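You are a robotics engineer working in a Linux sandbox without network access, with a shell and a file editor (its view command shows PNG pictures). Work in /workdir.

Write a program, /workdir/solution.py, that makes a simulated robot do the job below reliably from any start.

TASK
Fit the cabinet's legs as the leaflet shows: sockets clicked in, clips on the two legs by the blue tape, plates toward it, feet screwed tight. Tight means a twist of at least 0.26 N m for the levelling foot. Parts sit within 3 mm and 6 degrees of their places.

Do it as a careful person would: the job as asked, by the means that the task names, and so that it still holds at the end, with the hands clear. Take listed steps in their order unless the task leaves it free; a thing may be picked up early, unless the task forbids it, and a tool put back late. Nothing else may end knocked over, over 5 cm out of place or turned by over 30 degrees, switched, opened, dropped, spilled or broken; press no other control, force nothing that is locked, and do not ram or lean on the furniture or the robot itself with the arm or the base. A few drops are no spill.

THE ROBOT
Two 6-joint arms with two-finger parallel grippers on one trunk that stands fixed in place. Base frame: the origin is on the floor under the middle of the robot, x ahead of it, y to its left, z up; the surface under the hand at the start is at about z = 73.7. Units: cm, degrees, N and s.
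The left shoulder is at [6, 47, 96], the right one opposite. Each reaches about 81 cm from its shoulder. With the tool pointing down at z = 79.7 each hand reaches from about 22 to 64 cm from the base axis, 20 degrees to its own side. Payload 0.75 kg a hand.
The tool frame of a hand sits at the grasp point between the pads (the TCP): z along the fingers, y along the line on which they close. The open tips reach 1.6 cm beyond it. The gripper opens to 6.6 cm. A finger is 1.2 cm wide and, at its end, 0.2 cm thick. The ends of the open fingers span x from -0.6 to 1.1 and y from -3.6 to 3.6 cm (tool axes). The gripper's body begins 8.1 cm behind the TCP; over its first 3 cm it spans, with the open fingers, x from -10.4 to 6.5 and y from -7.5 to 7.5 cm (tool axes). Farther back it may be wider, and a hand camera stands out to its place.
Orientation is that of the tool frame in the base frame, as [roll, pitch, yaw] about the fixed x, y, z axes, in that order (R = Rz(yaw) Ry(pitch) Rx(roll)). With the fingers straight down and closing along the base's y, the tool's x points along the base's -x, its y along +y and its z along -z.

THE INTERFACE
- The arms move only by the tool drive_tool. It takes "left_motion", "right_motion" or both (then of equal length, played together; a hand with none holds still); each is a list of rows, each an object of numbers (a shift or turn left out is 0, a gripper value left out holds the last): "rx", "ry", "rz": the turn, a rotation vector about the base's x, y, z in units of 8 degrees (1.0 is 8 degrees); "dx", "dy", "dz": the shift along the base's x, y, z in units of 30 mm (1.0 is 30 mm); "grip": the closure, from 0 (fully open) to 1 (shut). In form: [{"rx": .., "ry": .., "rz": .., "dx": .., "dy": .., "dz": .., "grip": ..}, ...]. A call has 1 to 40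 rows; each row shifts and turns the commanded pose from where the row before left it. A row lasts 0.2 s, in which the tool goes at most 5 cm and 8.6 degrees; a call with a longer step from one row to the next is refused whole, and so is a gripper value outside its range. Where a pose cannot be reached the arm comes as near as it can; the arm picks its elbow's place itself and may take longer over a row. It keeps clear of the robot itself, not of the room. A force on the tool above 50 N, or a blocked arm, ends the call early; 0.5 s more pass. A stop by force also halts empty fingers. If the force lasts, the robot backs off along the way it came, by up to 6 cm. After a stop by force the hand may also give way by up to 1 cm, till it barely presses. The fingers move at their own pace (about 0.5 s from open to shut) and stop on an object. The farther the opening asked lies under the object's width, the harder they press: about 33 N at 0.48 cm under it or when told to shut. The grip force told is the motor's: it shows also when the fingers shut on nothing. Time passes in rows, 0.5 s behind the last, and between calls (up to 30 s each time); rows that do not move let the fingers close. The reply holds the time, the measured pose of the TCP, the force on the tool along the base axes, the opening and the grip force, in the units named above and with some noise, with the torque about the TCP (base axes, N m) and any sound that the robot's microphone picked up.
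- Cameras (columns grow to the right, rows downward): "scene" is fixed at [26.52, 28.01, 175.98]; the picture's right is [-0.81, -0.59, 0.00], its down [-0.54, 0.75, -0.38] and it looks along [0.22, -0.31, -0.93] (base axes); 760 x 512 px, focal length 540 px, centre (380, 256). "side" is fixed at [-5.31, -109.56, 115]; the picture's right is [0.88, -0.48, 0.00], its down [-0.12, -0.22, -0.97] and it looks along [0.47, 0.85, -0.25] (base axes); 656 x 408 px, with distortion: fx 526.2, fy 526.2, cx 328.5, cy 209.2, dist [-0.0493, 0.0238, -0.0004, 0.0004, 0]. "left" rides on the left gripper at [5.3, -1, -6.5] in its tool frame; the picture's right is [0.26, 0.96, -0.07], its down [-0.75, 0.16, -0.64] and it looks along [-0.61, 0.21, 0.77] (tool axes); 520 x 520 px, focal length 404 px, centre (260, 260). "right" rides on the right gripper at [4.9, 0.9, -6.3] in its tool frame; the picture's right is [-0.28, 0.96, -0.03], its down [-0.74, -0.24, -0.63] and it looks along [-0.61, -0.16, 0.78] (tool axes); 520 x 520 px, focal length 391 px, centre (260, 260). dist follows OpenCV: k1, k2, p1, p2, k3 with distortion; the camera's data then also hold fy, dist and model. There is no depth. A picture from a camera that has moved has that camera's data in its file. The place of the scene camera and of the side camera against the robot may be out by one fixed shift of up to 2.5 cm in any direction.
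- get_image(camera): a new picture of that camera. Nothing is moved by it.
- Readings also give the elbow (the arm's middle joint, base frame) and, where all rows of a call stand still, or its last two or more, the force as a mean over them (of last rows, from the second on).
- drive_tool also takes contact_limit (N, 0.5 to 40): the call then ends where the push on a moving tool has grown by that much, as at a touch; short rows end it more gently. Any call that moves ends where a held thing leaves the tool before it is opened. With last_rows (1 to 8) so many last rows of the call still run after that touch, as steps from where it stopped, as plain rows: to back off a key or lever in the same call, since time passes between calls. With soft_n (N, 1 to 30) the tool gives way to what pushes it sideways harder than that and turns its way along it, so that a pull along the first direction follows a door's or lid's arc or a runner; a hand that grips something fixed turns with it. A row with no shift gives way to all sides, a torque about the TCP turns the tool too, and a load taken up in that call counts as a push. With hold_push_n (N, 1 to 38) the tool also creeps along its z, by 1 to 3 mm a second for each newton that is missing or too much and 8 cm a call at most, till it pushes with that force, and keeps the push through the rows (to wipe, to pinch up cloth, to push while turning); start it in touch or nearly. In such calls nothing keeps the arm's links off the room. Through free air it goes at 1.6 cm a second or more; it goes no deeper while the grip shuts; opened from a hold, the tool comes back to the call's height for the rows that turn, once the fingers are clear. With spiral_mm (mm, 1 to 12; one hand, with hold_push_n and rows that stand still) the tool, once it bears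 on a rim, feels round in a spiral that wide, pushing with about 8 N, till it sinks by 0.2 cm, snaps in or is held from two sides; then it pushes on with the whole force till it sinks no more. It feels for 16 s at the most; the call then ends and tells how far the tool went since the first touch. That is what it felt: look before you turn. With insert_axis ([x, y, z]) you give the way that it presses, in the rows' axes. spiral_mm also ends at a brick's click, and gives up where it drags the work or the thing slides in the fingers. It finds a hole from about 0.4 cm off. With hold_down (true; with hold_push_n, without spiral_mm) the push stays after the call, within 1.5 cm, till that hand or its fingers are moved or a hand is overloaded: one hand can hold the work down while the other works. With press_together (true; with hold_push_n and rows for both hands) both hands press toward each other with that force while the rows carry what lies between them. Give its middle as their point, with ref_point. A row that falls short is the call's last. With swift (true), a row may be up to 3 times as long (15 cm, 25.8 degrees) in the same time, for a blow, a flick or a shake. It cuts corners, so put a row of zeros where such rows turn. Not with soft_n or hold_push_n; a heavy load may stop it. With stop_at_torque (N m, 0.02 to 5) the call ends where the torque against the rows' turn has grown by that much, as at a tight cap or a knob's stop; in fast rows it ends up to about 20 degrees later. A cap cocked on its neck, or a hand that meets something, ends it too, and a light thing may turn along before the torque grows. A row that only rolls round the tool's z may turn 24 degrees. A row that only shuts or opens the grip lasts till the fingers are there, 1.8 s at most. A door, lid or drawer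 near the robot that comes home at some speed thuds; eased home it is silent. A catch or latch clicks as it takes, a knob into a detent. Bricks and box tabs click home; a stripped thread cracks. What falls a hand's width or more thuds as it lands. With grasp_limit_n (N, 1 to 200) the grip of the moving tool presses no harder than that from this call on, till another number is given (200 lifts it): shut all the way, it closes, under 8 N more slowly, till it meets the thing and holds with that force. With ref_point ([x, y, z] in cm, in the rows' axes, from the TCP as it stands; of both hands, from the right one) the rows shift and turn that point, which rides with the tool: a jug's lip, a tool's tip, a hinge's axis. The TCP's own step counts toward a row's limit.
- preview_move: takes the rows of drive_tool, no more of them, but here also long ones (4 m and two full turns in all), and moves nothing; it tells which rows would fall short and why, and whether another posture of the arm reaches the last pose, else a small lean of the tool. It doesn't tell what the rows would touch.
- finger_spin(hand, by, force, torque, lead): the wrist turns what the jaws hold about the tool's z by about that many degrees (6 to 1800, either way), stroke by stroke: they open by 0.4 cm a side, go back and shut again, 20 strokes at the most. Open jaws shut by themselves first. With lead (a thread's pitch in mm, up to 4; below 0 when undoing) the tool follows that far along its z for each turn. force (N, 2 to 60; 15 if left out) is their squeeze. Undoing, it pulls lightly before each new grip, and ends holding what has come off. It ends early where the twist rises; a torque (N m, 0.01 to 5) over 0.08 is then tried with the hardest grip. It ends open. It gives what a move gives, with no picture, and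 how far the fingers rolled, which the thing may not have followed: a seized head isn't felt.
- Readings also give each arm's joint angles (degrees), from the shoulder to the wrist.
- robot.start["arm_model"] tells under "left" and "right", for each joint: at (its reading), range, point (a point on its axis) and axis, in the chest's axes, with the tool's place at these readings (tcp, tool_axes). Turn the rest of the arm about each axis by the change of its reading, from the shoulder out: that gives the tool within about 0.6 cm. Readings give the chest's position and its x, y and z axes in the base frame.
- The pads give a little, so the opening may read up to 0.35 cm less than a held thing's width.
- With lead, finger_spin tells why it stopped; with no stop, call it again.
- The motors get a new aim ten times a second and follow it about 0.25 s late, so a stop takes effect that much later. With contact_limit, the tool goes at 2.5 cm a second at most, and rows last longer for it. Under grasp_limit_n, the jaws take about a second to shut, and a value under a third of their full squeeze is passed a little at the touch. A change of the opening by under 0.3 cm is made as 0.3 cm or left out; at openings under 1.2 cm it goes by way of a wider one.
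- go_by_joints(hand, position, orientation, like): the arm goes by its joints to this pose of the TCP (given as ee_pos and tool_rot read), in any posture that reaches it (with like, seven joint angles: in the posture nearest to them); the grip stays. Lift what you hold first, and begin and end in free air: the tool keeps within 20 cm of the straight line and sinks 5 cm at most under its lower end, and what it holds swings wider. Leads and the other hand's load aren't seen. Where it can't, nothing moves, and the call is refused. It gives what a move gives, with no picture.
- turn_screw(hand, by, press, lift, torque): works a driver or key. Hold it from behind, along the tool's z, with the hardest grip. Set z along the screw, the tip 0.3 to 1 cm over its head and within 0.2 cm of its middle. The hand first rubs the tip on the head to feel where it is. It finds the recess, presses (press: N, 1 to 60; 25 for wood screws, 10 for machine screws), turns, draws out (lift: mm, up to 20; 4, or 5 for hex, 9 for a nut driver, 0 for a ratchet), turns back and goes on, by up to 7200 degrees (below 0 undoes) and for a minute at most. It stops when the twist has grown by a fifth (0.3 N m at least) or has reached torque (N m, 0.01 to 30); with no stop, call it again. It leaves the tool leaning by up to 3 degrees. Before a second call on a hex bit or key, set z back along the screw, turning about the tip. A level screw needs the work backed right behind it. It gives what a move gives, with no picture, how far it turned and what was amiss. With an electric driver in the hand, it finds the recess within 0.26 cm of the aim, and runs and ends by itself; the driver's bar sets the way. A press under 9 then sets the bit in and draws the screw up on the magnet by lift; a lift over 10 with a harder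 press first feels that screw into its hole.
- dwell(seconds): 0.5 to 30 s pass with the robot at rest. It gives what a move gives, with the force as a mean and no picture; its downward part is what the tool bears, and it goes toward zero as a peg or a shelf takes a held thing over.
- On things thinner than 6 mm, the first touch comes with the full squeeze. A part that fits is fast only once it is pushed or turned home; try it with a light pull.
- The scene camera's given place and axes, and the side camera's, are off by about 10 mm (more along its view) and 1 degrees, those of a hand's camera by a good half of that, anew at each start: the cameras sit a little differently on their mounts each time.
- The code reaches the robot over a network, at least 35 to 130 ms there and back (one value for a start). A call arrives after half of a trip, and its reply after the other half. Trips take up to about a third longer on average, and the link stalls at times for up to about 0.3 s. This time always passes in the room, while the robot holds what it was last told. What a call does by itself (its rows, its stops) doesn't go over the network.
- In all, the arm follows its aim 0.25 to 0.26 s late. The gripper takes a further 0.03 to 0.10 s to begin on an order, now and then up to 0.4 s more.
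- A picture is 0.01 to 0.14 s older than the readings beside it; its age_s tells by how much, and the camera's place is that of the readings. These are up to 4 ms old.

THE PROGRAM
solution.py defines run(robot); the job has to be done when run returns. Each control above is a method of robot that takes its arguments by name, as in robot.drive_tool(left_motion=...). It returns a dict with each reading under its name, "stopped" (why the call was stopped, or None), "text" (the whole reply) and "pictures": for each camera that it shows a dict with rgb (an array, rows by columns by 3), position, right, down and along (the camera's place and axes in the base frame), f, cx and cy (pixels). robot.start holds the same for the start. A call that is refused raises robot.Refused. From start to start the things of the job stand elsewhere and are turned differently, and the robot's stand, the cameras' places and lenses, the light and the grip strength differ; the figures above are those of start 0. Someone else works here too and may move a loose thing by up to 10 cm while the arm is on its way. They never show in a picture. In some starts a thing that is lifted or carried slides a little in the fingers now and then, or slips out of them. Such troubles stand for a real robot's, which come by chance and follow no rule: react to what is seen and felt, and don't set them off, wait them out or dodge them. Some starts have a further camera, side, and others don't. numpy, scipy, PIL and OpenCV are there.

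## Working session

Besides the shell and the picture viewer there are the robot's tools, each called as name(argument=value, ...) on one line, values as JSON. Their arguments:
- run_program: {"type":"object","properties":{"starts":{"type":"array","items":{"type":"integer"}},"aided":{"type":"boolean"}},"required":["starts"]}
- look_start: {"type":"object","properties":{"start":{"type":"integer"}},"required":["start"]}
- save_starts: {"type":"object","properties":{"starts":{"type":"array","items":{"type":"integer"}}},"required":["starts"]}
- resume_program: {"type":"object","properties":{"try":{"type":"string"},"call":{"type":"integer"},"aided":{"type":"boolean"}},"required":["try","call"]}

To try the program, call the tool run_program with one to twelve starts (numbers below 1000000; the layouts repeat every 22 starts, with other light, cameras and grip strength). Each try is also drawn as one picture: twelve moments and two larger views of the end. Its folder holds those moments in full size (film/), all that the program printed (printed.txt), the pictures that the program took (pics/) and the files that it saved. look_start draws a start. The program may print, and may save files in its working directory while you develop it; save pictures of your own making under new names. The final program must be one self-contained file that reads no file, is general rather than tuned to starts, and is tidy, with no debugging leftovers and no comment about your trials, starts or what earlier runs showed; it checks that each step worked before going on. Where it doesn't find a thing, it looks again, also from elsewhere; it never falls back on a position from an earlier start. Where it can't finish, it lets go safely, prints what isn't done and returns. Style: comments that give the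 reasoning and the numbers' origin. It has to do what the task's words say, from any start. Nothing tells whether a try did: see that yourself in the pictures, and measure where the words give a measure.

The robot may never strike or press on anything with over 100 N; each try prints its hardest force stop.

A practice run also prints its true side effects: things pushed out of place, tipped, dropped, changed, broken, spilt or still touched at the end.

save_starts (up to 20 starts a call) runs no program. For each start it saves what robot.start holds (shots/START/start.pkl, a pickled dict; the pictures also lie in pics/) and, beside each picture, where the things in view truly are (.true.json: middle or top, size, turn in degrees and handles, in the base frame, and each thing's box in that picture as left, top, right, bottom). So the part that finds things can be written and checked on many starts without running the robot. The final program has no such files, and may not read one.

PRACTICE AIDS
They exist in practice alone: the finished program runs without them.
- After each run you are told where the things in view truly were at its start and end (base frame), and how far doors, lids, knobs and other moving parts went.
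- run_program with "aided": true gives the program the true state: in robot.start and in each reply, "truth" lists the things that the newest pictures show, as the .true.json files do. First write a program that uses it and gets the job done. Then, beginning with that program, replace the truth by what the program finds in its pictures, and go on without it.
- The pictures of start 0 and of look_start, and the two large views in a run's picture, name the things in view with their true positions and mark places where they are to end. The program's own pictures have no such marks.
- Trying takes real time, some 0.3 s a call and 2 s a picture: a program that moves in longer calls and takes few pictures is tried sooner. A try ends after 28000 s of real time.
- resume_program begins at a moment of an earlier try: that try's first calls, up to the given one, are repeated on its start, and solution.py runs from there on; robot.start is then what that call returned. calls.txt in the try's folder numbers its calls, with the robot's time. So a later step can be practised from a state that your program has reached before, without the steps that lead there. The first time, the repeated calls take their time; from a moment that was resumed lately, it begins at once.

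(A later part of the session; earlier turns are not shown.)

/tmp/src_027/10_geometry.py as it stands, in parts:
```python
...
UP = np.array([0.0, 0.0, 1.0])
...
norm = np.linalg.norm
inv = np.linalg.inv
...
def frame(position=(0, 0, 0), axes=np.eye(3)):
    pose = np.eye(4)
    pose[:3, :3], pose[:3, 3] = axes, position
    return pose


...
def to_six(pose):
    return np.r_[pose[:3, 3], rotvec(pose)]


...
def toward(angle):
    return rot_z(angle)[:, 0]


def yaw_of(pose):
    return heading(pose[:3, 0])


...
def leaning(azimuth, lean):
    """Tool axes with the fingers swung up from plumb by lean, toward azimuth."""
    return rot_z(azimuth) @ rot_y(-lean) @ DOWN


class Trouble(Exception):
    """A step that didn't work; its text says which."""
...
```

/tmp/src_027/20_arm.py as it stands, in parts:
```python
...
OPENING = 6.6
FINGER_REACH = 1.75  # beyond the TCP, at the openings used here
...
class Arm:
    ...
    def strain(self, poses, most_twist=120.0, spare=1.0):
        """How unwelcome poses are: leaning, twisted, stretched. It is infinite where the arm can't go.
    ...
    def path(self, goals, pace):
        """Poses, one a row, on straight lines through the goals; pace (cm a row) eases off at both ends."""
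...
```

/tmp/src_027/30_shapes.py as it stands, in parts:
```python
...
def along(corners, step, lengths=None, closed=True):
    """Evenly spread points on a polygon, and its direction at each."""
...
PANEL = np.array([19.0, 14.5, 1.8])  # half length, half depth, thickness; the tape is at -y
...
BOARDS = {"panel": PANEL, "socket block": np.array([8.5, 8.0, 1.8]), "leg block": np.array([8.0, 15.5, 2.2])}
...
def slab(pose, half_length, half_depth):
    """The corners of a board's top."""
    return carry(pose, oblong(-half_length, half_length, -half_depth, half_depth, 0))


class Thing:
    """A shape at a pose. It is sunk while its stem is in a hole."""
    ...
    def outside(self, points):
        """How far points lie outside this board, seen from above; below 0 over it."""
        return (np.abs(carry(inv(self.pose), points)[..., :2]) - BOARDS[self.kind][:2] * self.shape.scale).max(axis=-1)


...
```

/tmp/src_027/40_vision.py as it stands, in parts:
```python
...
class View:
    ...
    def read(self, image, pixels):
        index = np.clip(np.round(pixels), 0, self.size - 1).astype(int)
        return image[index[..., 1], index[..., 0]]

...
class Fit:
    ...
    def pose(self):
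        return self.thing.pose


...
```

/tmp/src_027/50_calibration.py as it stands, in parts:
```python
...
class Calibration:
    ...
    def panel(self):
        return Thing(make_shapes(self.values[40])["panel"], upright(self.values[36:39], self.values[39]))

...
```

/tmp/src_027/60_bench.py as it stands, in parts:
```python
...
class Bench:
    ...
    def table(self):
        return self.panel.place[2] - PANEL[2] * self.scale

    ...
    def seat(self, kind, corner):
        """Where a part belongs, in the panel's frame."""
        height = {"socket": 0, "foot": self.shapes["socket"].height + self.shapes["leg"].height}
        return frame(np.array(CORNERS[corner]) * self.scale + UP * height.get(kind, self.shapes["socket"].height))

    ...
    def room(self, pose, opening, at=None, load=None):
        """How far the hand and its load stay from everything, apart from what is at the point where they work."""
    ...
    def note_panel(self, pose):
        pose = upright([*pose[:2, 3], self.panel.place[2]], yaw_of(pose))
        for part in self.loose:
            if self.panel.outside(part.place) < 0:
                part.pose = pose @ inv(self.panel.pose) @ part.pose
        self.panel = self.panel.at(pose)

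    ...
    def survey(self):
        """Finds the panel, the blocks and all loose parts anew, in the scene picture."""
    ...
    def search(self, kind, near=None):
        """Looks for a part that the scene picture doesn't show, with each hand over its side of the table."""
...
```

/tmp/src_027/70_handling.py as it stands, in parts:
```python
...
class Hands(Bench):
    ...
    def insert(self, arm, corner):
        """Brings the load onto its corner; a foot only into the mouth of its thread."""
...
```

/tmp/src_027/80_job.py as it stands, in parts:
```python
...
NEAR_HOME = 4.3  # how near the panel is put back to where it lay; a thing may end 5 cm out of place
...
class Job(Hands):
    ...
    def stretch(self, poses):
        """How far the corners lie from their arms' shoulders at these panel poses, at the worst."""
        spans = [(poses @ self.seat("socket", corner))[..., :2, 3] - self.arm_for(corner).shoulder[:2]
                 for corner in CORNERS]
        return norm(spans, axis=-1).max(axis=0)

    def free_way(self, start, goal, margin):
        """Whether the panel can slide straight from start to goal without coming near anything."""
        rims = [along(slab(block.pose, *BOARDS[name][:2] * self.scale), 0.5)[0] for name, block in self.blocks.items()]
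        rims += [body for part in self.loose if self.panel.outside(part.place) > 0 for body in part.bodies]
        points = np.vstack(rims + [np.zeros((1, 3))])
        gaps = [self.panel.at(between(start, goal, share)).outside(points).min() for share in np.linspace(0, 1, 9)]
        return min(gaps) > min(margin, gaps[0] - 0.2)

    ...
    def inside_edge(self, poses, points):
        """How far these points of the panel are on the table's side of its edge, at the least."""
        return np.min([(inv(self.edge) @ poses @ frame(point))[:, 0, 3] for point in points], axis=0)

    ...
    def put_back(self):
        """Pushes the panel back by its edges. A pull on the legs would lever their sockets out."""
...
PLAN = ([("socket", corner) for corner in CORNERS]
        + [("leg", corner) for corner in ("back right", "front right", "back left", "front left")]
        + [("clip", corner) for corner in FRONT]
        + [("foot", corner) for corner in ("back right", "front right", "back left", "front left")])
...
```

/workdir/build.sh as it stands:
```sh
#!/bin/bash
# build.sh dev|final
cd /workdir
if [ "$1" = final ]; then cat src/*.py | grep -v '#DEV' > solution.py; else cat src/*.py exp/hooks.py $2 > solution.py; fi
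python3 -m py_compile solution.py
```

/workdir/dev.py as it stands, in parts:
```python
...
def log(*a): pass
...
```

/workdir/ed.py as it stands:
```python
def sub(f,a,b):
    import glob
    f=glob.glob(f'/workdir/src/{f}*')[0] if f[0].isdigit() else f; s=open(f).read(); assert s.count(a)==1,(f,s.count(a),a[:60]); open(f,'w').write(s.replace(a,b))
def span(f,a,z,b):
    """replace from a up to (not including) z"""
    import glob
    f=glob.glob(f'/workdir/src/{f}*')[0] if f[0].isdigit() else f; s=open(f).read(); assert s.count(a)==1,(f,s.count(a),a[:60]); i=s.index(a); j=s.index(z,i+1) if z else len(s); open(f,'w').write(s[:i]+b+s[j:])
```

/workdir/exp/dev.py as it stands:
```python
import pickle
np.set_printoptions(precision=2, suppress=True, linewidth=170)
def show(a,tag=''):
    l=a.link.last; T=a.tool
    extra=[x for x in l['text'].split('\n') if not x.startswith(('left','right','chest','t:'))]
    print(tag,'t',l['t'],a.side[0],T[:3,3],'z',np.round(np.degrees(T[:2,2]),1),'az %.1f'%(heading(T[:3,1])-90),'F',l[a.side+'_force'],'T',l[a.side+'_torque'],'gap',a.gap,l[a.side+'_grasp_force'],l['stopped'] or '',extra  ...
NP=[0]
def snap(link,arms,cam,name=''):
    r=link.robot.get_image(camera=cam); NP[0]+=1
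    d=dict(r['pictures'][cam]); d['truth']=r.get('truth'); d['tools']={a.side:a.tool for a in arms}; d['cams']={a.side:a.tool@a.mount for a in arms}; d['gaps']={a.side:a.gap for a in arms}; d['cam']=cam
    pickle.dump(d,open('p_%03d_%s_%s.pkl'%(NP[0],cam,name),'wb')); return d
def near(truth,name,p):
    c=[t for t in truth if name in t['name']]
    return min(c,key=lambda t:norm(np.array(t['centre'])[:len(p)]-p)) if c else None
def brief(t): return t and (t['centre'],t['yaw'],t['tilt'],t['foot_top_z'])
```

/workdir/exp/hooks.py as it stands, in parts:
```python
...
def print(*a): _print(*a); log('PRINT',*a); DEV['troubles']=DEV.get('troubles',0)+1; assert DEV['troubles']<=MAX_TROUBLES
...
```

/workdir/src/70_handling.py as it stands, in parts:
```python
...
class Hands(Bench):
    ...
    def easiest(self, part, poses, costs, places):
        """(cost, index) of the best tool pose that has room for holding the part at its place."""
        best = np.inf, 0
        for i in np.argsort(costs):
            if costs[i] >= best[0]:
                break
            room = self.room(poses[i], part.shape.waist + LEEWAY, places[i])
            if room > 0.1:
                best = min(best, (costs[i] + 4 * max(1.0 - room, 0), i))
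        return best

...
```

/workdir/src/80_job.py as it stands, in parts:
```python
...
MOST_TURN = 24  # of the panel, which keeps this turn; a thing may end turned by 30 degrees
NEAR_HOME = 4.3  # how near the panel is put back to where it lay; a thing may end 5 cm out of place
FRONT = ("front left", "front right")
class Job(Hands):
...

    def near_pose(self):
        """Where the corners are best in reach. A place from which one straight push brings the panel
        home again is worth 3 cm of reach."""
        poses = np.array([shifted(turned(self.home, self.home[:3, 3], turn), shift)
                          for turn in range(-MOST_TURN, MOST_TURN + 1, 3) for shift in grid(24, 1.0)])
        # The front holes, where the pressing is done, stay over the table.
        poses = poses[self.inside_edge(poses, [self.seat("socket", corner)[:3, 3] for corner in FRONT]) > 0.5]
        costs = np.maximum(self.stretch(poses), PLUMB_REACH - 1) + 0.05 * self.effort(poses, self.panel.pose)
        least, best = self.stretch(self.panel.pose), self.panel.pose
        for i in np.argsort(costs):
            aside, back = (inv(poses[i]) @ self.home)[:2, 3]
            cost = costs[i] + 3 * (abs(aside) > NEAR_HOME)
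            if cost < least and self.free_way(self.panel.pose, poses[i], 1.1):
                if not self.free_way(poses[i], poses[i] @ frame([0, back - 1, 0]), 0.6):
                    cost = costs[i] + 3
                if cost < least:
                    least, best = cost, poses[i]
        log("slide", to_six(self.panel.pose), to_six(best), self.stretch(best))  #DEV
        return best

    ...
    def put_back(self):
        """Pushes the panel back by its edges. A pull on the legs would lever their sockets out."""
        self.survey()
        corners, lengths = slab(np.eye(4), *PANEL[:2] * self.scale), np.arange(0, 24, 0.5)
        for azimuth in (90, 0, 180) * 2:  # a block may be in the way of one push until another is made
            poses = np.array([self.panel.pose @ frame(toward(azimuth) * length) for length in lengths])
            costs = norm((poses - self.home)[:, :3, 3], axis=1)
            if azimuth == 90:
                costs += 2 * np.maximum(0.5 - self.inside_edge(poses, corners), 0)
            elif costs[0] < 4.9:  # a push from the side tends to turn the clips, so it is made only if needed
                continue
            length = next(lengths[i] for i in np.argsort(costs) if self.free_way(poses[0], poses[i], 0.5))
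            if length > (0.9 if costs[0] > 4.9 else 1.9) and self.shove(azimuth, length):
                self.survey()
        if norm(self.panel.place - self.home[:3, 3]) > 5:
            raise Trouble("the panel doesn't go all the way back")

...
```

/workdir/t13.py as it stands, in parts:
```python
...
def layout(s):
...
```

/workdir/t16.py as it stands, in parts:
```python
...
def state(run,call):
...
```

```bash
cd /workdir && cat exp/hooks.py; cat mkresume.py ed.py lg.sh t12.py t16.py
```

```text
import pickle, time
np.set_printoptions(precision=2, suppress=True, linewidth=400)
DEV = dict(n=0, truth=None, link=None, view=None, t0=time.time())
KIND={'leg socket':'socket','cabinet leg':'leg','kick board clip':'clip','levelling foot':'foot','cabinet floor panel':'panel','leg block':'leg block','socket block':'socket block'}
def fmt(x):
    if isinstance(x, Fit):
        if DEV['view'] is not None and hasattr(x,'debug'): DEV['fits'].append(x.debug)
        return 'sup %.2f/%d' % (x.support, x.count)
    if isinstance(x, Arm):
        T=x.tool; DEV['tool']=T
        return '%s%s az %.0f ln %.0f sl %.1f Fz %.0f Tz %.2f gap %.2f' % (x.side[0], fmt(T[:3,3]), wrap(heading(T[:3,1])-90), 180-tilt_of(T), x.slack(T), x.reading('force')[2], x.reading('torque')[2], x.gap)
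    if isinstance(x, Thing):
        s='%s%s y%.0f t%.1f' % (x.kind, fmt(x.place), yaw_of(x.pose), tilt_of(x.pose))
        c=[t for t in DEV['truth'] or [] if KIND.get(t['name'])==x.kind]
        if c:
            mid=carry(x.pose,[0,-.42*x.shape.scale*(x.kind=='clip'),(x.shape.height-x.shape.stem)/2-(BOARDS[x.kind][2]/2*x.shape.scale if x.kind in BOARDS else 0)])
            t=min(c,key=lambda t:norm(t['centre']-mid)); s+=' (err%s y%.0f T%d)'%(fmt(mid-t['centre']),wrap(yaw_of(x.pose)-t['yaw'],x.shape.period or 1),t['tilt'])
        return s
    if isinstance(x, np.ndarray):
        if x.shape==(4,4): return 'off'+fmt(DEV['tool'][:3,3]-x[:3,3])+' goal az %.0f ln %.0f'%(wrap(heading(x[:3,1])-90),180-tilt_of(x))
        return '['+' '.join('%.2f'%v for v in x.ravel())+']'
    if isinstance(x, float): return '%.2f'%x
    return str(x)
LOG=open('log.txt','w')
def log(*a):
    LOG.write('%4.0f #%d c%d %s\n'%(DEV['link'].last['t'] if DEV['link'] else 0, DEV['n'], DEV.get('calls',0), ' '.join(fmt(x) for x in a))); LOG.flush()
def _flush():
    v=DEV['view']
    if v is not None: pickle.dump(dict(v,fits=DEV['fits']),open('p_%03d.pkl'%DEV['n'],'wb'))
def _picture(self, camera):
    _flush()
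    r=self.robot.get_image(camera=camera); DEV['n']+=1; DEV['calls']=DEV.get('calls',0)+1; DEV['truth']=r.get('truth'); p=r['pictures'][camera]; job=DEV['job']
    d=dict(p); d['rgb']=cv2.imencode('.png',p['rgb'])[1]; a={a.side:a for a in job.arms}.get(camera)
    d.update(cam=camera,truth=DEV['truth'],pose=a.tool@a.mount if a else job.scene_pose,tool=a and a.tool,gap=a and a.gap,load=a and a.load and (a.load.kind,a.load.pose),scale=job.panel and job.scale,
             things=job.panel and [(t.kind,t.pose,t.sunk) for t in job.boards+job.parts()])
    DEV['view']=d; DEV['fits']=[]
    return p
Link.picture=_picture
_call=Link.call
def _call2(self,control,**k):
    DEV['calls']=DEV.get('calls',0)+1; r=_call(self,control,**k)
    ex=[x for x in r['text'].split('\n') if not x.startswith(('left','right','chest','t:')) and 'snap' not in x and 'torque grew' not in x]
    if ex: log('  !!',ex)
    return r
Link.call=_call2
_init=Job.__init__
STATE=None
class _Proxy:
    def __init__(s,robot):
        s._r=robot; first=dict(STATE['start']); first['pictures']={k:dict(p,rgb=np.zeros(p['rgb'],np.uint8)) for k,p in first['pictures'].items()}; s.start=first
    def __getattr__(s,k): return getattr(s._r,k)
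def _init2(self,robot):
    _init(self,_Proxy(robot) if STATE else robot); DEV['job']=self; DEV['link']=self.link
    if not STATE: return
    self.link.call('dwell',seconds=.5); self.shapes=make_shapes(STATE['scale']); self.scene_pose=STATE['scene_pose']
    if 'values' in STATE:
        v=STATE['values']; Calibration(self.arms,np.eye(4),1).misses(v); self.home=upright(v[36:39],v[39]); x,y=STATE['edge']; self.edge=upright(toward(y)*x/toward(y)[0]+UP*(v[38]-1.8*v[40]),y)
    else:
        self.home,self.edge=STATE['home'],STATE['edge']
        for a,s in zip(self.arms,STATE['arms']): a.zero,a.base,a.mount,a.trim=s
    for kind,pose,sunk in STATE['things']:
        t=Thing(self.shapes[kind],pose,sunk)
        if kind=='panel': self.panel=t
        elif kind in BOARDS: self.blocks[kind]=t
        else:
            local=inv(self.panel.pose)@pose; c=[c for c in CORNERS if norm((local-self.seat(kind,c))[:2,3])<1.5]
            if c: self.fitted[c[0]][kind]=t.at(local)
            else: self.loose.append(t)
    self.done=STATE.get('done') or {(k,c) for c in CORNERS for k in self.fitted[c]}
    for a in self.arms: a.jump(a.tool)
    if Job.work is _work0: self.work=self.assemble
_work0=Job.work
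_attempt=Job.attempt
def _attempt2(self,*a,**k):
    if self.edge is not None:
        s=dict(self.link.robot.start); s.pop('truth',0); s['pictures']={k:dict(p,rgb=np.shape(p['rgb'])) for k,p in s['pictures'].items()}
        pickle.dump(dict(start=s,scale=self.scale,scene_pose=self.scene_pose,done=self.done,home=getattr(self,'home',None),edge=self.edge,arms=[(a.zero,a.base,a.mount,a.trim) for a in self.arms],
          things=[(t.kind,t.pose,t.sunk) for t in self.boards+self.parts()]),open('s_%d.pkl'%DEV.get('calls',0),'wb'))
    return _attempt(self,*a,**k)
Job.attempt=_attempt2
Job.__init__=_init2
_print=print
def print(*a): _print(*a); log('PRINT',*a); DEV['troubles']=DEV.get('troubles',0)+1; assert DEV['troubles']<=MAX_TROUBLES
MAX_TROUBLES=14
_run=run
def run(robot):
    try: _run(robot)
    except AssertionError: pass
    except Exception:
        import traceback; log(traceback.format_exc()); _print('CRASH')
    finally: _flush(); log('real',time.time()-DEV['t0'],'cpu',time.process_time())
"""mkresume.py RUN CALL [main.py]: builds solution.py to go on from that call. Uses s_CALL.pkl if there, else log + last picture."""
import sys,glob,pickle,base64,re,os,subprocess,numpy as np
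run,call=sys.argv[1],int(sys.argv[2]); D=glob.glob(f'runs/{run}*')[0]; start=int(re.search(r'start(\d+)',D)[1])
if os.path.exists(f'{D}/s_{call}.pkl'): st=pickle.load(open(f'{D}/s_{call}.pkl','rb'))
else:
    L=open(D+'/log.txt').read().split('\n'); L=[l for l in L if (m:=re.match(r' *\d+ #(\d+) c(\d+)',l)) and int(m[2])<=call]
    n=int(re.match(r' *\d+ #(\d+)',L[-1])[1]); d=pickle.load(open(D+'/p_%03d.pkl'%n,'rb'))
    S=sorted(glob.glob(D+'/s_*.pkl'))
    if S: st=pickle.load(open(S[-1],'rb'))
    else:
        s=pickle.load(open(f'shots/{start}/start.pkl','rb'))
        for p in s['pictures'].values(): p['rgb']=p['rgb'].shape
        v=np.array([float(x) for x in re.search(r'calibrated \[(.*?)\]','\n'.join(L))[1].split()]); e=re.search(r'survey (\S+) (\S+)','\n'.join(L))
        st=dict(start=s,values=v,edge=(float(e[1]),float(e[2])))
    st.update(things=d['things'],scale=d['scale'],done=None)
    if 'scene_pose' not in st:
        st['scene_pose']=[p['pose'] for k in range(n,0,-1) for p in [pickle.load(open(D+'/p_%03d.pkl'%k,'rb'))] if p['cam']=='scene'][0]
open('/tmp/res.py','w').write(f'STATE=pickle.loads(__import__("base64").b64decode({base64.b64encode(pickle.dumps(st))!r}))\n'+(open(sys.argv[3]).read() if len(sys.argv)>3 else ''))
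subprocess.run(['./build.sh','dev','/tmp/res.py'])
def sub(f,a,b):
    import glob
    f=glob.glob(f'/workdir/src/{f}*')[0] if f[0].isdigit() else f; s=open(f).read(); assert s.count(a)==1,(f,s.count(a),a[:60]); open(f,'w').write(s.replace(a,b))
def span(f,a,z,b):
    """replace from a up to (not including) z"""
    import glob
    f=glob.glob(f'/workdir/src/{f}*')[0] if f[0].isdigit() else f; s=open(f).read(); assert s.count(a)==1,(f,s.count(a),a[:60]); i=s.index(a); j=s.index(z,i+1) if z else len(s); open(f,'w').write(s[:i]+b+s[j:])
#!/bin/bash
# lg.sh run from_pattern count
f=$(ls -d runs/$1* | head -1)/log.txt
grep -A${3:-30} -m1 -- "$2" $f | grep -v '  block \|survey' | sed 's/ goal az.*ln [0-9]*//; s/ sl [0-9.-]*//' | cut -c1-${4:-150}
"""offline replay of see_load / see_panel on saved pictures"""
from t11 import *
import dev,types
def L(*a): print('   ',*['%.2f/%d c%.2f'%(x.support,x.count,x.closeness) if isinstance(x,Fit) else x.place if isinstance(x,Thing) else x for x in a])
dev.log=L
def bench(d):
    b=Job.__new__(Job); W=world(d); b.shapes=make_shapes(d['scale']); b.panel=W[0]; b.blocks={t.kind:t for t in W[1:] if t.kind in BOARDS}; b.fitted={c:{} for c in CORNERS}; b.loose=[]; b.edge=frame([26,0,0])
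    for t in W:
        if t.kind in STEPS:
            local=inv(b.panel.pose)@t.pose; c=[c for c in CORNERS if norm((local-b.seat(t.kind,c))[:2,3])<1.5]
            if c: b.fitted[c[0]][t.kind]=t.at(local)
            else: b.loose.append(t)
    arm=types.SimpleNamespace(tool=d['tool'],gap=d['gap'],load=d['load'] and Thing(b.shapes[d['load'][0]],d['load'][1],False))
    return b,arm
if __name__=='__main__':
  for a in sys.argv[1:]:
    run,n=a.split(':'); d=loadp(run,n); b,arm=bench(d); v=mkview(d); print(a)
    try:
        if arm.load: b.see_load(arm,v)
        b.see_panel(v)
    except Trouble as e: print('   TROUBLE',e)
"""state(run,call): a Job from a saved s_CALL.pkl, offline"""
from dev import *
import types,dev
def state(run,call):
    S=pickle.load(open(glob.glob(f'/workdir/runs/{run}*')[0]+f'/s_{call}.pkl','rb'))
    first=dict(S['start']); first['pictures']={k:dict(p,rgb=np.zeros(p['rgb'],np.uint8)) for k,p in first['pictures'].items()}
    j=Job(types.SimpleNamespace(start=first)); j.shapes=make_shapes(S['scale']); j.scene_pose=S['scene_pose']; j.home,j.edge=S['home'],S['edge']
    for a,s in zip(j.arms,S['arms']): a.zero,a.base,a.mount,a.trim=s
    for kind,pose,sunk in S['things']:
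        t=Thing(j.shapes[kind],pose,sunk)
        if kind=='panel': j.panel=t
        elif kind in BOARDS: j.blocks[kind]=t
        else:
            local=inv(j.panel.pose)@pose; c=[c for c in CORNERS if norm((local-j.seat(kind,c))[:2,3])<1.5]
            if c: j.fitted[c[0]][kind]=t.at(local)
            else: j.loose.append(t)
    j.done=S['done']; return j
```

```bash
cd /workdir && ./build.sh final && wc -l solution.py && diff -rq src /tmp/src_027; ls runs | tail -20; ./lg.sh 027_start234 "putting the panel back" 40 220; grep -n "survey\|slide\|slid" runs/027_start234*/log.txt | cut -c1-420
```

```text
2188 solution.py
026_start226
026_start227
026_start228
026_start229
026_start230
026_start231
027_start232
027_start233
027_start234
027_start235
027_start236
027_start237
027_start238
027_start239
027_start240
027_start241
027_start242
027_start245
028_start242
029_start242
1537 #81 c935 == putting the panel back 0
1540 #82 c937   shove 90 8.00 left (0, 0)
1544 #83 c939   panel sup 1.00/78 sup 1.00/14 sup 1.00/32 [-0.05 0.04 0.04 0.04 -0.00 -0.12] panel[44.15 8.60 75.57] y-108 t0.0
1566 #83 c943   shoved l[37.71 10.49 75.93] az -18 ln 1 Fz 5 Tz 0.07 gap 6.58 off[-0.09 -0.13 0.05]
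1572 #84 c947 PRINT putting the panel back: the panel doesn't go all the way back
1572 #84 c947 == putting the panel back 1
1582 #86 c957 PRINT putting the panel back: the panel doesn't go all the way back
1582 #86 c957 == front left clip 0
1598 #88 c970   panel sup 1.00/48 sup 1.00/58 sup 1.00/19 [-0.05 0.10 0.03 0.10 -0.09 0.10] panel[51.65 5.67 75.56] y-108 t0.1
1598 #88 c970   seat sup 0.89/85 [0.03 -0.01 -0.08 -0.84 -0.26 -1.39] clip[47.37 20.80 78.06] y-109 t0.8
1598 #88 c970 == front right clip 0
1606 #89 c973   panel sup 1.00/74 sup 1.00/56 [0.07 0.01 0.04 0.07 0.11 -0.06] panel[51.64 5.60 75.57] y-108 t0.1
1606 #89 c973   seat sup 0.84/98 [-0.04 -0.08 -0.01 -1.55 -0.02 0.79] clip[39.22 -4.09 78.14] y-107 t1.5
1606 #89 c973 == clearing the hands 0
1610 #89 c974 PRINT All legs are fitted.
1610 #89 c974 real 3058.17 cpu 42.43
26:  86 #22 c48 survey 31.17 6.40 panel[49.48 10.75 75.54] y-96 t0.0 socket block[63.39 46.92 75.52] y80 t0.0 leg block[55.83 -25.42 75.91] y67 t0.0 socket[59.85 52.01 75.52] y80 t0.0 socket[66.93 41.91 75.52] y80 t0.0 socket[58.34 43.42 75.52] y80 t0.0 socket[68.43 50.49 75.52] y80 t0.0 clip[44.09 39.71 73.79] y-119 t0.0 leg[61.07 -23.21 75.91] y67 t0.0 leg[53.66 -20.11 75.91] y67 t0.0 leg[68.52 -26.26 75.91] y67 t0
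63: 196 #31 c125 survey 31.17 6.40 panel[49.43 10.71 75.54] y-96 t0.0 socket block[63.52 46.92 75.51] y80 t0.0 leg block[55.84 -25.42 75.91] y67 t0.0 socket[67.00 41.89 75.51] y80 t0.0 socket[59.98 52.03 75.51] y80 t0.0 clip[44.09 39.71 73.79] y-119 t0.0 clip[37.70 45.13 73.79] y-86 t0.0 leg[61.08 -23.22 75.91] y67 t0.0 leg[53.66 -20.11 75.91] y67 t0.0 leg[68.52 -26.26 75.91] y67 t0.0 leg[46.24 -17.06 75.91] y67 t0.0
64: 196 #31 c125 slide [49.43 10.71 75.54 -0.00 -0.00 -95.60] [44.48 8.75 75.54 -0.00 -0.00 -107.69] 59.02
69: 224 #33 c142   slid [-0.31 0.25 0.00 0.00 0.00 0.60] l[40.35 24.05 78.03] az -31 ln 0 sl 18.0 Fz -0 Tz 0.17 gap 3.90 r[32.75 -1.06 78.19] az -2 ln 1 sl 6.1 Fz 1 Tz 0.22 gap 3.90
70: 226 #33 c143   slid [-0.01 0.02 0.00 0.00 0.00 0.14] l[40.16 23.89 78.03] az -32 ln 0 sl 18.0 Fz 1 Tz 0.28 gap 3.90 r[32.35 -1.19 78.19] az -3 ln 1 sl 6.5 Fz 0 Tz 0.32 gap 3.90
318:1540 #82 c937 survey 31.17 6.40 panel[44.10 8.56 75.54] y-108 t0.0 socket block[63.59 46.83 75.51] y80 t0.0 leg block[55.69 -25.55 75.91] y68 t0.0
324:1572 #84 c947 survey 31.17 6.40 panel[51.54 5.66 75.54] y-108 t0.0 socket block[63.59 46.82 75.52] y80 t0.0 leg block[55.69 -25.55 75.91] y68 t0.0
329:1582 #85 c956 survey 31.17 6.40 panel[51.54 5.66 75.54] y-108 t0.0 socket block[63.59 46.82 75.53] y80 t0.0 leg block[55.69 -25.55 75.91] y68 t0.0
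332:1582 #86 c957 survey 31.17 6.40 panel[51.54 5.66 75.54] y-108 t0.0 socket block[63.59 46.81 75.53] y80 t0.0 leg block[55.70 -25.55 75.91] y68 t0.0
337:1595 #87 c968 survey 31.17 6.40 panel[51.54 5.66 75.54] y-108 t0.0 socket block[63.59 46.80 75.54] y80 t0.0 leg block[55.69 -25.55 75.92] y68 t0.0
```

```bash
cd /workdir && cat /tmp/m.py; cat t13.py; cat t11.py; cat dev.py; cat stats.py; cat pv.py
```

```text
import sys; sys.path.insert(0,'/workdir')
from t13 import *
for s in range(22):
    t0=time.time(); j=layout(s); H=j.home; g=j.near_pose(); j.loose=[]; j.note_panel(g)
    for k,c in PLAN: j.fitted[c][k]=Thing(j.shapes[k],j.seat(k,c))
    j.survey=lambda:0; O=[]
    class Done(Exception): pass
    def lg(*a):
        if a[0]=='  shove': O.append('%d:%.0f%s%s'%(a[1],a[2],a[3][0],a[4])); raise Done
    dev.log=lg; sh=j.shove
    def shove(a,l):
        try: sh(a,l)
        except Done: j.note_panel(j.panel.pose@frame(toward(a)*l))
    j.shove=shove
    try: j.put_back()
    except Trouble as e: O.append(str(e))
    for c in FRONT:
        try: O.append('clip lean %.0f'%(180-tilt_of(j.second_grasp(j.arm_for(c),"clip",c)[1])))
        except Trouble as e: O.append(str(e))
    print('%2d'%s,'%.1f'%j.stretch(g),to_six(inv(H)@j.panel.pose)[[0,1,5]].round(),*O,'%.0fs'%(time.time()-t0))
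    if any('edge' in o for o in O):
        R=inv(j.panel.pose); print('     near',to_six(inv(g)@H)[[0,1]].round(1),'in',j.inside_edge(j.panel.pose[None],slab(np.eye(4),*PANEL[:2]*j.scale)),{n:round(j.panel.outside(along(slab(b.pose,*BOARDS[n][:2]*j.scale),.5)[0]).min(),1) for n,b in j.blocks.items()},j.panel.place)
"""layouts as Job objects, from truth"""
from t5 import *
import types,dev
def layout(s):
    f=f'/tmp/lay{s}.pkl'
    if not os.path.exists(f):
        v,S,P,T,sc=scene(s); allp=[Thing(S[KIND[k]],true_pose(t,S)) for k in KIND if k!='cabinet floor panel' for t in T.get(k,[])]; B=[]
        for n in ('socket block','leg block'):
            B.append(find_block(v,Thing(S[n],frame(UP*(P[2,3]-1.8*sc+BOARDS[n][2]*sc))),[p for p in allp if HOMES.get(p.kind)==n],allp))
        pickle.dump((sc,P,table_edge(v,P[2,3]-1.8*sc,Thing(S['panel'],P)),[(t.kind,t.pose) for t in allp+B]),open(f,'wb'))
    sc,P,E,L=pickle.load(open(f,'rb')); j=Job(types.SimpleNamespace(start=start(s))); S=j.shapes=make_shapes(sc); j.panel=Thing(S['panel'],P); j.edge=E; j.home=P
    j.blocks={k:Thing(S[k],p) for k,p in L if k in BOARDS}; j.loose=[Thing(S[k],p,k!='clip') for k,p in L if k not in BOARDS]
    return j
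if __name__=='__main__':
  for s in range(22):
    j=layout(s); H=j.home; poses=j.poses_nearby(); rel=inv(poses)@H; base=np.maximum(j.stretch(poses),PLUMB_REACH-1)+.05*j.effort(poses,H)
    turn=np.degrees(np.arctan2(rel[:,1,0],rel[:,0,0])); o=[]
    for ok in (True,(abs(turn)<26),(abs(turn)<26)&(abs(rel[:,0,3])<3.5)):
        c=np.where(ok,base,np.inf); g=next(poses[i] for i in np.argsort(c) if j.free_way(poses[i])); r=inv(g)@H
        o.append('%.1f d(%5.1f %4.1f %3.0f) oh %4.1f'%(j.stretch(g),r[0,3],r[1,3],yaw_of(r),-carry(inv(j.edge),slab(g,*PANEL[:2]*j.scale))[:,0].min()))
    print('%2d'%s,H[:2,3].round(),'%4.0f'%yaw_of(H),'in %4.1f'%carry(inv(j.edge),slab(H,*PANEL[:2]*j.scale))[:,0].min(),' | '.join(o))
from t7 import *
def world(d):
    S=make_shapes(d['scale']); return [Thing(S[k],p,s) for k,p,s in d['things']]
if __name__=='__main__':
  for n in (42,43):
    d=loadp('016_start20',n); v=mkview(d); W=world(d); parts=[t for t in W if t.kind in STEPS]
    for t in parts:
        if t.kind=='leg': print(n,t.place,t.sunk,v.project(t.top))
    print([t['centre'] for t in d['truth'] if t['name']=='cabinet leg'])
    part=min([t for t in parts if t.kind=='leg'],key=lambda t:norm(v.project((t.place+t.top)/2)-[290,120]))
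    others=[p for p in parts if p is not part]
    print([(m,t.place) for m,t in spot(v,part,1.5,1,others)]); f=Fit(v,part,UPRIGHT_DOUBT,(10,6,4,3),others); print(f.support,f.thing.place,likeness(v,f.thing))
import glob,pickle,sys,time,os
from tools import start,truth,mont
exec(''.join(open(f).read() for f in sorted(glob.glob('/workdir/src/*.py'))))
def log(*a): pass
STEPS=tuple(KIT)
np.set_printoptions(precision=2,suppress=True,linewidth=170)
KIND={'leg socket':'socket','cabinet leg':'leg','kick board clip':'clip','levelling foot':'foot','cabinet floor panel':'panel'}
def true_pose(t,shapes):
    sh=shapes[KIND[t['name']]]; c=np.array(t['centre'],float); sc=shapes['leg'].waist/3.2
    if sh.name=='panel': return upright(c+UP*.9*sc,t['yaw'])
    c[2]-=(sh.height-sh.stem)/2
    if sh.name=='clip': c+=rot_z(t['yaw'])@[0,.45*sc,0]
    return upright(c,t['yaw'])
def draw(view,fits,text='',k=1):
    im=view.rgb[:,:,::-1].astype(np.uint8).copy(); im=(255*(im/255.)**.7).astype(np.uint8)
    m=view.mask(view.cover).astype(np.uint8); cs,_=cv2.findContours(1-m,cv2.RETR_LIST,cv2.CHAIN_APPROX_SIMPLE); cv2.drawContours(im,cs,-1,(255,255,0),1)
    im=cv2.resize(im,None,fx=k,fy=k,interpolation=cv2.INTER_CUBIC)
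    for f in fits:
        if hasattr(f,'debug'):
            px,n,off,found,miss,_=f.debug
            for p,ok,ms in zip(px,found,miss): cv2.circle(im,tuple(np.round(((p+.5)*k-.5)*16).astype(int).tolist()),18,(0,255,0) if ok and abs(ms)<1.3 else (0,160,255) if ok else (0,0,255),-1,cv2.LINE_AA,4)
    cv2.putText(im,text,(3,20),0,.6,(0,0,255),2); return im
import sys,re,glob,collections
C=collections.defaultdict(collections.Counter)
for f in sorted(glob.glob(f'/workdir/runs/{sys.argv[1]}_*/log.txt')):
    s=f.split('/')[-2][9:]; L=open(f).read().split('\n'); steps=[]
    for l in L:
        m=re.search(r'== (.*) \d+$',l)
        if m: steps.append((m[1],[]))
        elif steps: steps[-1][1].append(l)
    o=[]
    for name,ls in steps:
        k=name.split()[-1]; t=' '.join(ls)
        if k not in('socket','leg','clip','foot'): continue
        nt,ns=t.count('  touch'),t.count('  seat')
        r=re.findall(r'circle ([\d.]+)',t)
        if r: C[k][r[-1]]+=1
        if nt>1 or ns>1: o.append(f'{name}:touch{nt},seat{ns}')
        if k=='socket':
            p=re.findall(r'press (\d+)',t); C['press'][p[-1] if p else '-']+=1
    ex=set(re.sub(r'[\d.]+','',l.split('!!')[1])[:70] for l in L if '!!' in l and 'stops so far' not in l)
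    print(s,o,ex or '')
for k,c in C.items(): print(k,sorted(c.items()))
"""pv.py run n,n,n [cols] [scale] [crop x0,y0,x1,y1] [gamma] [nofit]"""
import sys,glob,pickle,cv2,numpy as np
from mont import mont
def loadp(run,n):
    d=pickle.load(open(glob.glob(f'runs/{run}*')[0]+'/p_%03d.pkl'%int(n),'rb')); d['rgb']=cv2.imdecode(d['rgb'],1); return d
if __name__=='__main__':
    a=sys.argv[1:]+[None]*6; ims=[]
    for n in a[1].split(','):
        run=a[0]
        if ':' in n: run,n=n.split(':')
        d=loadp(run,n); k=float(a[3] or 1); im=d['rgb'][:,:,::-1]; im=(255*(im/255.)**float(a[5] or .8)).astype(np.uint8)
        im=cv2.resize(im,None,fx=k,fy=k,interpolation=cv2.INTER_CUBIC if k>=1 else cv2.INTER_AREA)
        if not a[6]:
          for px,nn,off,found,miss,_ in d['fits']:
            for p,ok,ms in zip(px,found,miss): cv2.circle(im,tuple(np.round(((p+.5)*k-.5)*16).astype(int).tolist()),14,(0,255,0) if ok and abs(ms)<1.3 else (0,160,255) if ok else (0,0,255),-1,cv2.LINE_AA,4)
        if a[4] and a[4]!='-':
            x0,y0,x1,y1=[int(int(v)*k) for v in a[4].split(',')]; im=im[y0:y1,x0:x1].copy()
        cv2.putText(im,str(n),(3,20),0,.7,(0,0,255),2); ims.append(im)
    mont(ims,'v/a.png',int(a[2] or 3),1)
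```

```bash
cd /workdir && ls runs/027_start234*/s_9* && cat > /tmp/a1.py <<'E'
import sys; sys.path.insert(0,'/workdir')
from t16 import *
for run,call in (('027_start234',957),):
    j=state(run,call); print(to_six(inv(j.panel.pose)@j.home), j.scale)
    print({n:round(j.panel.outside(along(slab(b.pose,*BOARDS[n][:2]*j.scale),.5)[0]).min(),1) for n,b in j.blocks.items()})
    print('inside',j.inside_edge(j.panel.pose[None],slab(np.eye(4),*PANEL[:2]*j.scale)), 'home inside', j.inside_edge(j.home[None],slab(np.eye(4),*PANEL[:2]*j.scale)))
    azimuth,length=180,4.0
    ahead, size = toward(azimuth), PANEL * j.scale
    edge = -ahead * (np.abs(ahead) @ size + 0.6) - UP * (size[2] - 0.3)
    def way(panel, first_lean, last_lean):
        return np.array([panel @ frame(edge + ahead * go, leaning(azimuth, lean)) @ frame(-UP * FINGER_REACH) for go, lean in np.linspace((-0.8, first_lean), (length, last_lean), 6)])
    for arm in j.arms:
        for lean in range(-20,41,10):
            poses=way(j.panel.pose,lean,lean)
            print(arm.side,lean,arm.strain(poses).max(),j.room(poses[0],OPENING,j.panel.place-5*UP))
E
python3 /tmp/a1.py; for r in 026 027; do for d in runs/${r}_*; do python3 - $d <<'E'
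import sys,re,numpy as np
L=open(sys.argv[1]+'/log.txt').read()
P=[(np.array([float(x) for x in m[0].split()]),float(m[1])) for m in re.findall(r'survey \S+ \S+ panel\[(.*?)\] y(\S+)',L)]
s=int(sys.argv[1][-3:])
print(s,s%22,'off %.1f turn %.0f'%(np.linalg.norm(P[-1][0]-P[0][0]),P[-1][1]-P[0][1]), re.findall(r'shove (\d+ [\d.]+)',L), re.findall(r'slide .* ([\d.]+)\n',L))
E
done; done
```

```text
runs/027_start234/s_935.pkl
runs/027_start234/s_957.pkl
runs/027_start234/s_970.pkl
runs/027_start234/s_973.pkl
[-4.2  -3.54  0.    0.    0.   12.39] 0.9697560244131143
{'socket block': np.float64(15.3), 'leg block': np.float64(1.2)}
inside [0.05] home inside [1.4]
left -20 inf -0.5439625980189735
left -10 inf -0.5763323180632369
left 0 inf -0.7352680299903982
left 10 inf -0.8707853914541692
left 20 inf -0.978766776001569
left 30 inf -1.0559312239043281
left 40 inf -1.099934132460036
right -20 inf -0.5439625980189735
right -10 inf -0.5763323180632369
right 0 0.1991415631547297 -0.7352680299903982
right 10 1.062797399429017 -0.8707853914541692
right 20 1.9319847285429215 -0.978766776001569
right 30 2.8062825598346466 -1.0559312239043281
right 40 3.684288159201992 -1.099934132460036
220 0 off 3.9 turn -24 ['90 14.50'] ['55.87']
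221 1 off 2.9 turn 21 ['90 13.00'] ['56.40']
222 2 off 1.9 turn 20 ['90 12.50'] ['56.92']
223 3 off 0.4 turn -22 ['90 9.50', '180 5.50'] ['60.56']
224 4 off 0.3 turn 1 ['90 13.50'] ['55.54']
225 5 off 4.3 turn 0 ['90 8.50'] ['59.13']
226 6 off 3.8 turn -8 ['90 8.00'] ['57.57']
227 7 off 1.7 turn 4 ['90 16.50'] ['56.71']
228 8 off 3.7 turn -6 ['90 13.50'] ['61.34']
229 9 off 3.6 turn -3 ['90 8.50'] ['55.56']
230 10 off 1.3 turn 12 ['90 9.00'] ['55.51']
231 11 off 0.4 turn 11 ['90 10.50', '180 5.50'] ['55.63']
232 12 off 4.8 turn -1 ['90 13.00'] ['55.57']
233 13 off 3.2 turn 0 ['90 7.50'] ['57.14']
234 14 off 5.5 turn -12 ['90 8.00'] ['59.02']
235 15 off 4.2 turn 8 ['90 9.00'] ['56.66']
236 16 off 1.4 turn -18 ['90 7.00', '180 3.00', '90 4.50'] ['58.02']
237 17 off 1.7 turn 0 ['90 10.50'] ['55.26']
238 18 off 1.2 turn 6 ['90 13.00'] ['56.92']
239 19 off 0.5 turn 0 [] []
240 20 off 0.6 turn 24 ['90 12.50', '180 11.00'] ['59.59']
241 21 off 3.3 turn -3 ['90 8.50'] ['55.34']
242 0 off 3.6 turn -24 ['90 14.50'] ['55.80']
245 3 off 4.6 turn -20 ['90 10.00'] ['60.56']
```

```bash
cd /workdir && cat > /tmp/e1.py <<'E'
import sys; sys.path.insert(0,'/workdir')
from ed import *
span('80','''        for i in np.argsort(costs):
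            aside, back''','''        log("slide"''','''        for i in np.argsort(costs):
            if costs[i] < least and self.free_way(self.panel.pose, poses[i], 1.1):
                cost = costs[i] + 3 * (self.from_home(self.pushed_home(poses[i], 90, 0.7)) > NEAR_HOME)
                if cost < least:
                    least, best = cost, poses[i]
''')
sub('80','''    def near_pose(self):''','''    def from_home(self, poses):
        return norm((poses - self.home)[..., :3, 3], axis=-1)

    def pushed_home(self, start, azimuth, margin):
        """Where a straight push toward this azimuth of the panel had best end. The push from the front
        also has to bring its corners back over the table."""
        poses = np.array([start @ frame(toward(azimuth) * length) for length in np.arange(0, 24, 0.5)])
        costs = self.from_home(poses)
        if azimuth == 90:
            costs += 2 * np.maximum(0.5 - self.inside_edge(poses, slab(np.eye(4), *PANEL[:2] * self.scale)), 0)
        return next(poses[i] for i in np.argsort(costs) if self.free_way(start, poses[i], margin))

    def near_pose(self):''')
span('80','''        corners, lengths = slab(np.eye(4), *PANEL[:2] * self.scale), np.arange(0, 24, 0.5)''','''    def shove''','''        for azimuth in (90, 0, 180) * 2:  # a block may be in the way of one push until another is made
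            far = self.from_home(self.panel.pose) > 4.6
            length = norm((self.pushed_home(self.panel.pose, azimuth, 0.5) - self.panel.pose)[:3, 3])
            # A push from the side tends to turn the clips, so it is made only if needed.
            if (far and length > 0.9 or azimuth == 90 and length > 1.9) and self.shove(azimuth, length):
                self.survey()
        if self.from_home(self.panel.pose) > 5:
            raise Trouble("the panel doesn't go all the way back")

''')
sub('80','NEAR_HOME = 4.3 ','NEAR_HOME = 4.0 ')
E
python3 /tmp/e1.py && cat > /tmp/m4.py <<'E'
import sys; sys.path.insert(0,'/workdir')
from t13 import *
from t16 import state
import re
from multiprocessing import Pool
def one(key):
    t0=time.time()
    if isinstance(key,int): j=layout(key); s=key
    else:
        D=glob.glob(f'/workdir/runs/{key}*')[0]; m=re.search(r'c(\d+) == drawing',open(D+'/log.txt').read()) or re.search(r'c(\d+) == front left socket',open(D+'/log.txt').read()); j=state(key,int(m[1])); s=int(key[-3:])
    H=j.home; g=j.near_pose(); t1=time.time()-t0; j.loose=[]; j.note_panel(g)
    for k,c in PLAN: j.fitted[c][k]=Thing(j.shapes[k],j.seat(k,c))
    j.survey=lambda:0; O=[]
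    class Done(Exception): pass
    def lg(*a):
        if a[0]=='  shove': O.append('%d:%.0f%s%s'%(a[1],a[2],a[3][0],a[4])); raise Done
    dev.log=lg; sh=j.shove
    def shove(a,l):
        try: return sh(a,l)
        except Done: j.note_panel(j.panel.pose@frame(toward(a)*l)); return True
    j.shove=shove
    try: j.put_back()
    except Trouble as e: O.append(str(e))
    return (s%22,s,'%.1f'%j.stretch(g),'off %.1f'%j.from_home(j.panel.pose),'in %.1f'%j.inside_edge(j.panel.pose[None],slab(np.eye(4),*PANEL[:2]*j.scale))[0],'turn %.0f'%yaw_of(inv(H)@j.panel.pose),*O,'%.0fs'%t1)
keys=list(range(22))+[d.split('/')[-1] for d in sorted(glob.glob('/workdir/runs/02[67]_*'))]
with Pool(4) as p:
    for r in sorted(p.map(one,keys)): print(*r)
E
nproc; time python3 /tmp/m4.py
```

```text
2
0 0 55.5 off 3.0 in 9.7 turn -24 90:14l(0, 0) 1s
0 220 55.9 off 3.8 in 9.6 turn -24 90:14l(0, 5) 1s
0 242 55.8 off 3.8 in 9.5 turn -24 90:14l(0, 5) 1s
1 1 57.3 off 3.3 in 7.8 turn 24 90:13l(0, 0) 1s
1 221 57.0 off 3.2 in 8.0 turn 24 90:13l(0, 0) 1s
2 2 56.3 off 1.6 in 6.3 turn 24 90:12r(0, 0) 2s
2 222 56.9 off 1.7 in 6.3 turn 24 90:12r(0, 0) 1s
3 3 60.0 off 3.9 in 2.9 turn -24 90:9l(0, 0) 3s
3 223 60.6 off 3.8 in 2.8 turn -24 90:10l(0, 0) 3s
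3 245 60.6 off 3.8 in 2.7 turn -24 90:10l(0, 0) 3s
4 4 55.6 off 1.2 in 9.2 turn 3 90:14l(0, 0) 1s
4 224 55.5 off 0.1 in 8.8 turn -0 90:13l(0, 0) 1s
5 5 59.8 off 3.7 in 1.1 turn -0 90:7l(0, 0) 8s
5 225 59.1 off 4.0 in 1.1 turn 0 90:8l(0, 0) 5s
6 6 57.4 off 3.1 in 2.1 turn -9 90:7l(0, 0) 2s
6 226 57.6 off 4.0 in 2.0 turn -9 90:7l(0, 0) 2s
7 7 56.5 off 3.3 in 11.7 turn 3 90:16l(0, 0) 1s
7 227 56.7 off 3.2 in 10.5 turn 6 90:16l(5, 5) 1s
8 8 61.3 off 3.5 in 7.6 turn -6 90:13l(10, 10) 1s
8 228 61.3 off 3.5 in 7.7 turn -6 90:13l(10, 10) 1s
9 9 55.4 off 3.0 in 2.5 turn -3 90:8l(0, 0) 1s
9 229 55.6 off 3.0 in 2.7 turn -3 90:8r(0, 0) 1s
10 10 55.8 off 1.0 in 4.8 turn 9 90:10l(0, 0) 1s
10 230 55.5 off 0.6 in 3.6 turn 12 90:9l(0, 0) 1s
11 11 56.6 off 3.9 in 7.3 turn 18 90:13l(-10, -10) 3s
11 231 56.0 off 3.9 in 7.1 turn 18 90:12l(-15, -15) 3s
12 12 55.4 off 3.2 in 8.3 turn 0 90:13l(-5, -5) 1s
12 232 56.0 off 3.8 in 5.1 turn -9 90:10l(0, 0) 3s
13 13 56.5 off 2.8 in 0.4 turn -3 90:6l(0, 0) 2s
13 233 57.0 off 2.8 in 0.3 turn -3 90:6l(0, 0) 2s
14 14 60.5 off 3.7 in 0.3 turn -12 90:7l(0, 0) 3s
14 234 59.7 off 3.9 in 0.4 turn -12 90:8l(0, 0) 2s
15 15 56.8 off 3.8 in 3.1 turn 6 90:8l(0, 0) 2s
15 235 56.7 off 3.9 in 3.2 turn 6 90:8l(0, 0) 2s
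16 16 57.9 off 3.4 in 6.2 turn -18 90:11l(0, 0) 2s
16 236 58.0 off 3.4 in 6.3 turn -18 90:11r(0, 0) 2s
17 17 55.4 off 0.9 in 4.5 turn -0 90:10r(0, 0) 1s
17 237 55.3 off 0.9 in 4.5 turn -0 90:10r(0, 0) 1s
18 18 56.8 off 0.7 in 8.0 turn 3 90:13l(0, 0) 1s
18 238 56.9 off 0.3 in 8.5 turn 6 90:13l(0, 0) 1s
19 19 56.0 off 0.1 in 6.3 turn -3 90:3l(0, 0) 180:9r(0, 0) 90:8l(0, 0) 14s
19 239 55.5 off 0.3 in 9.4 turn 6 90:3l(-5, -5) 180:9r(-5, 0) 90:11l(0, 0) 8s
20 20 60.0 off 0.3 in 8.9 turn 24 90:12l(5, 5) 180:10r(5, 5) 5s
20 240 59.6 off 0.3 in 9.2 turn 24 90:13l(5, 5) 180:10r(5, 5) 3s
21 21 55.8 off 3.5 in 2.0 turn 3 90:7r(0, 0) 3s
21 241 55.9 off 3.5 in 1.8 turn 3 90:7r(0, 0) 1s
real	0m35.874s
user	1m8.462s
sys	0m0.491s
```

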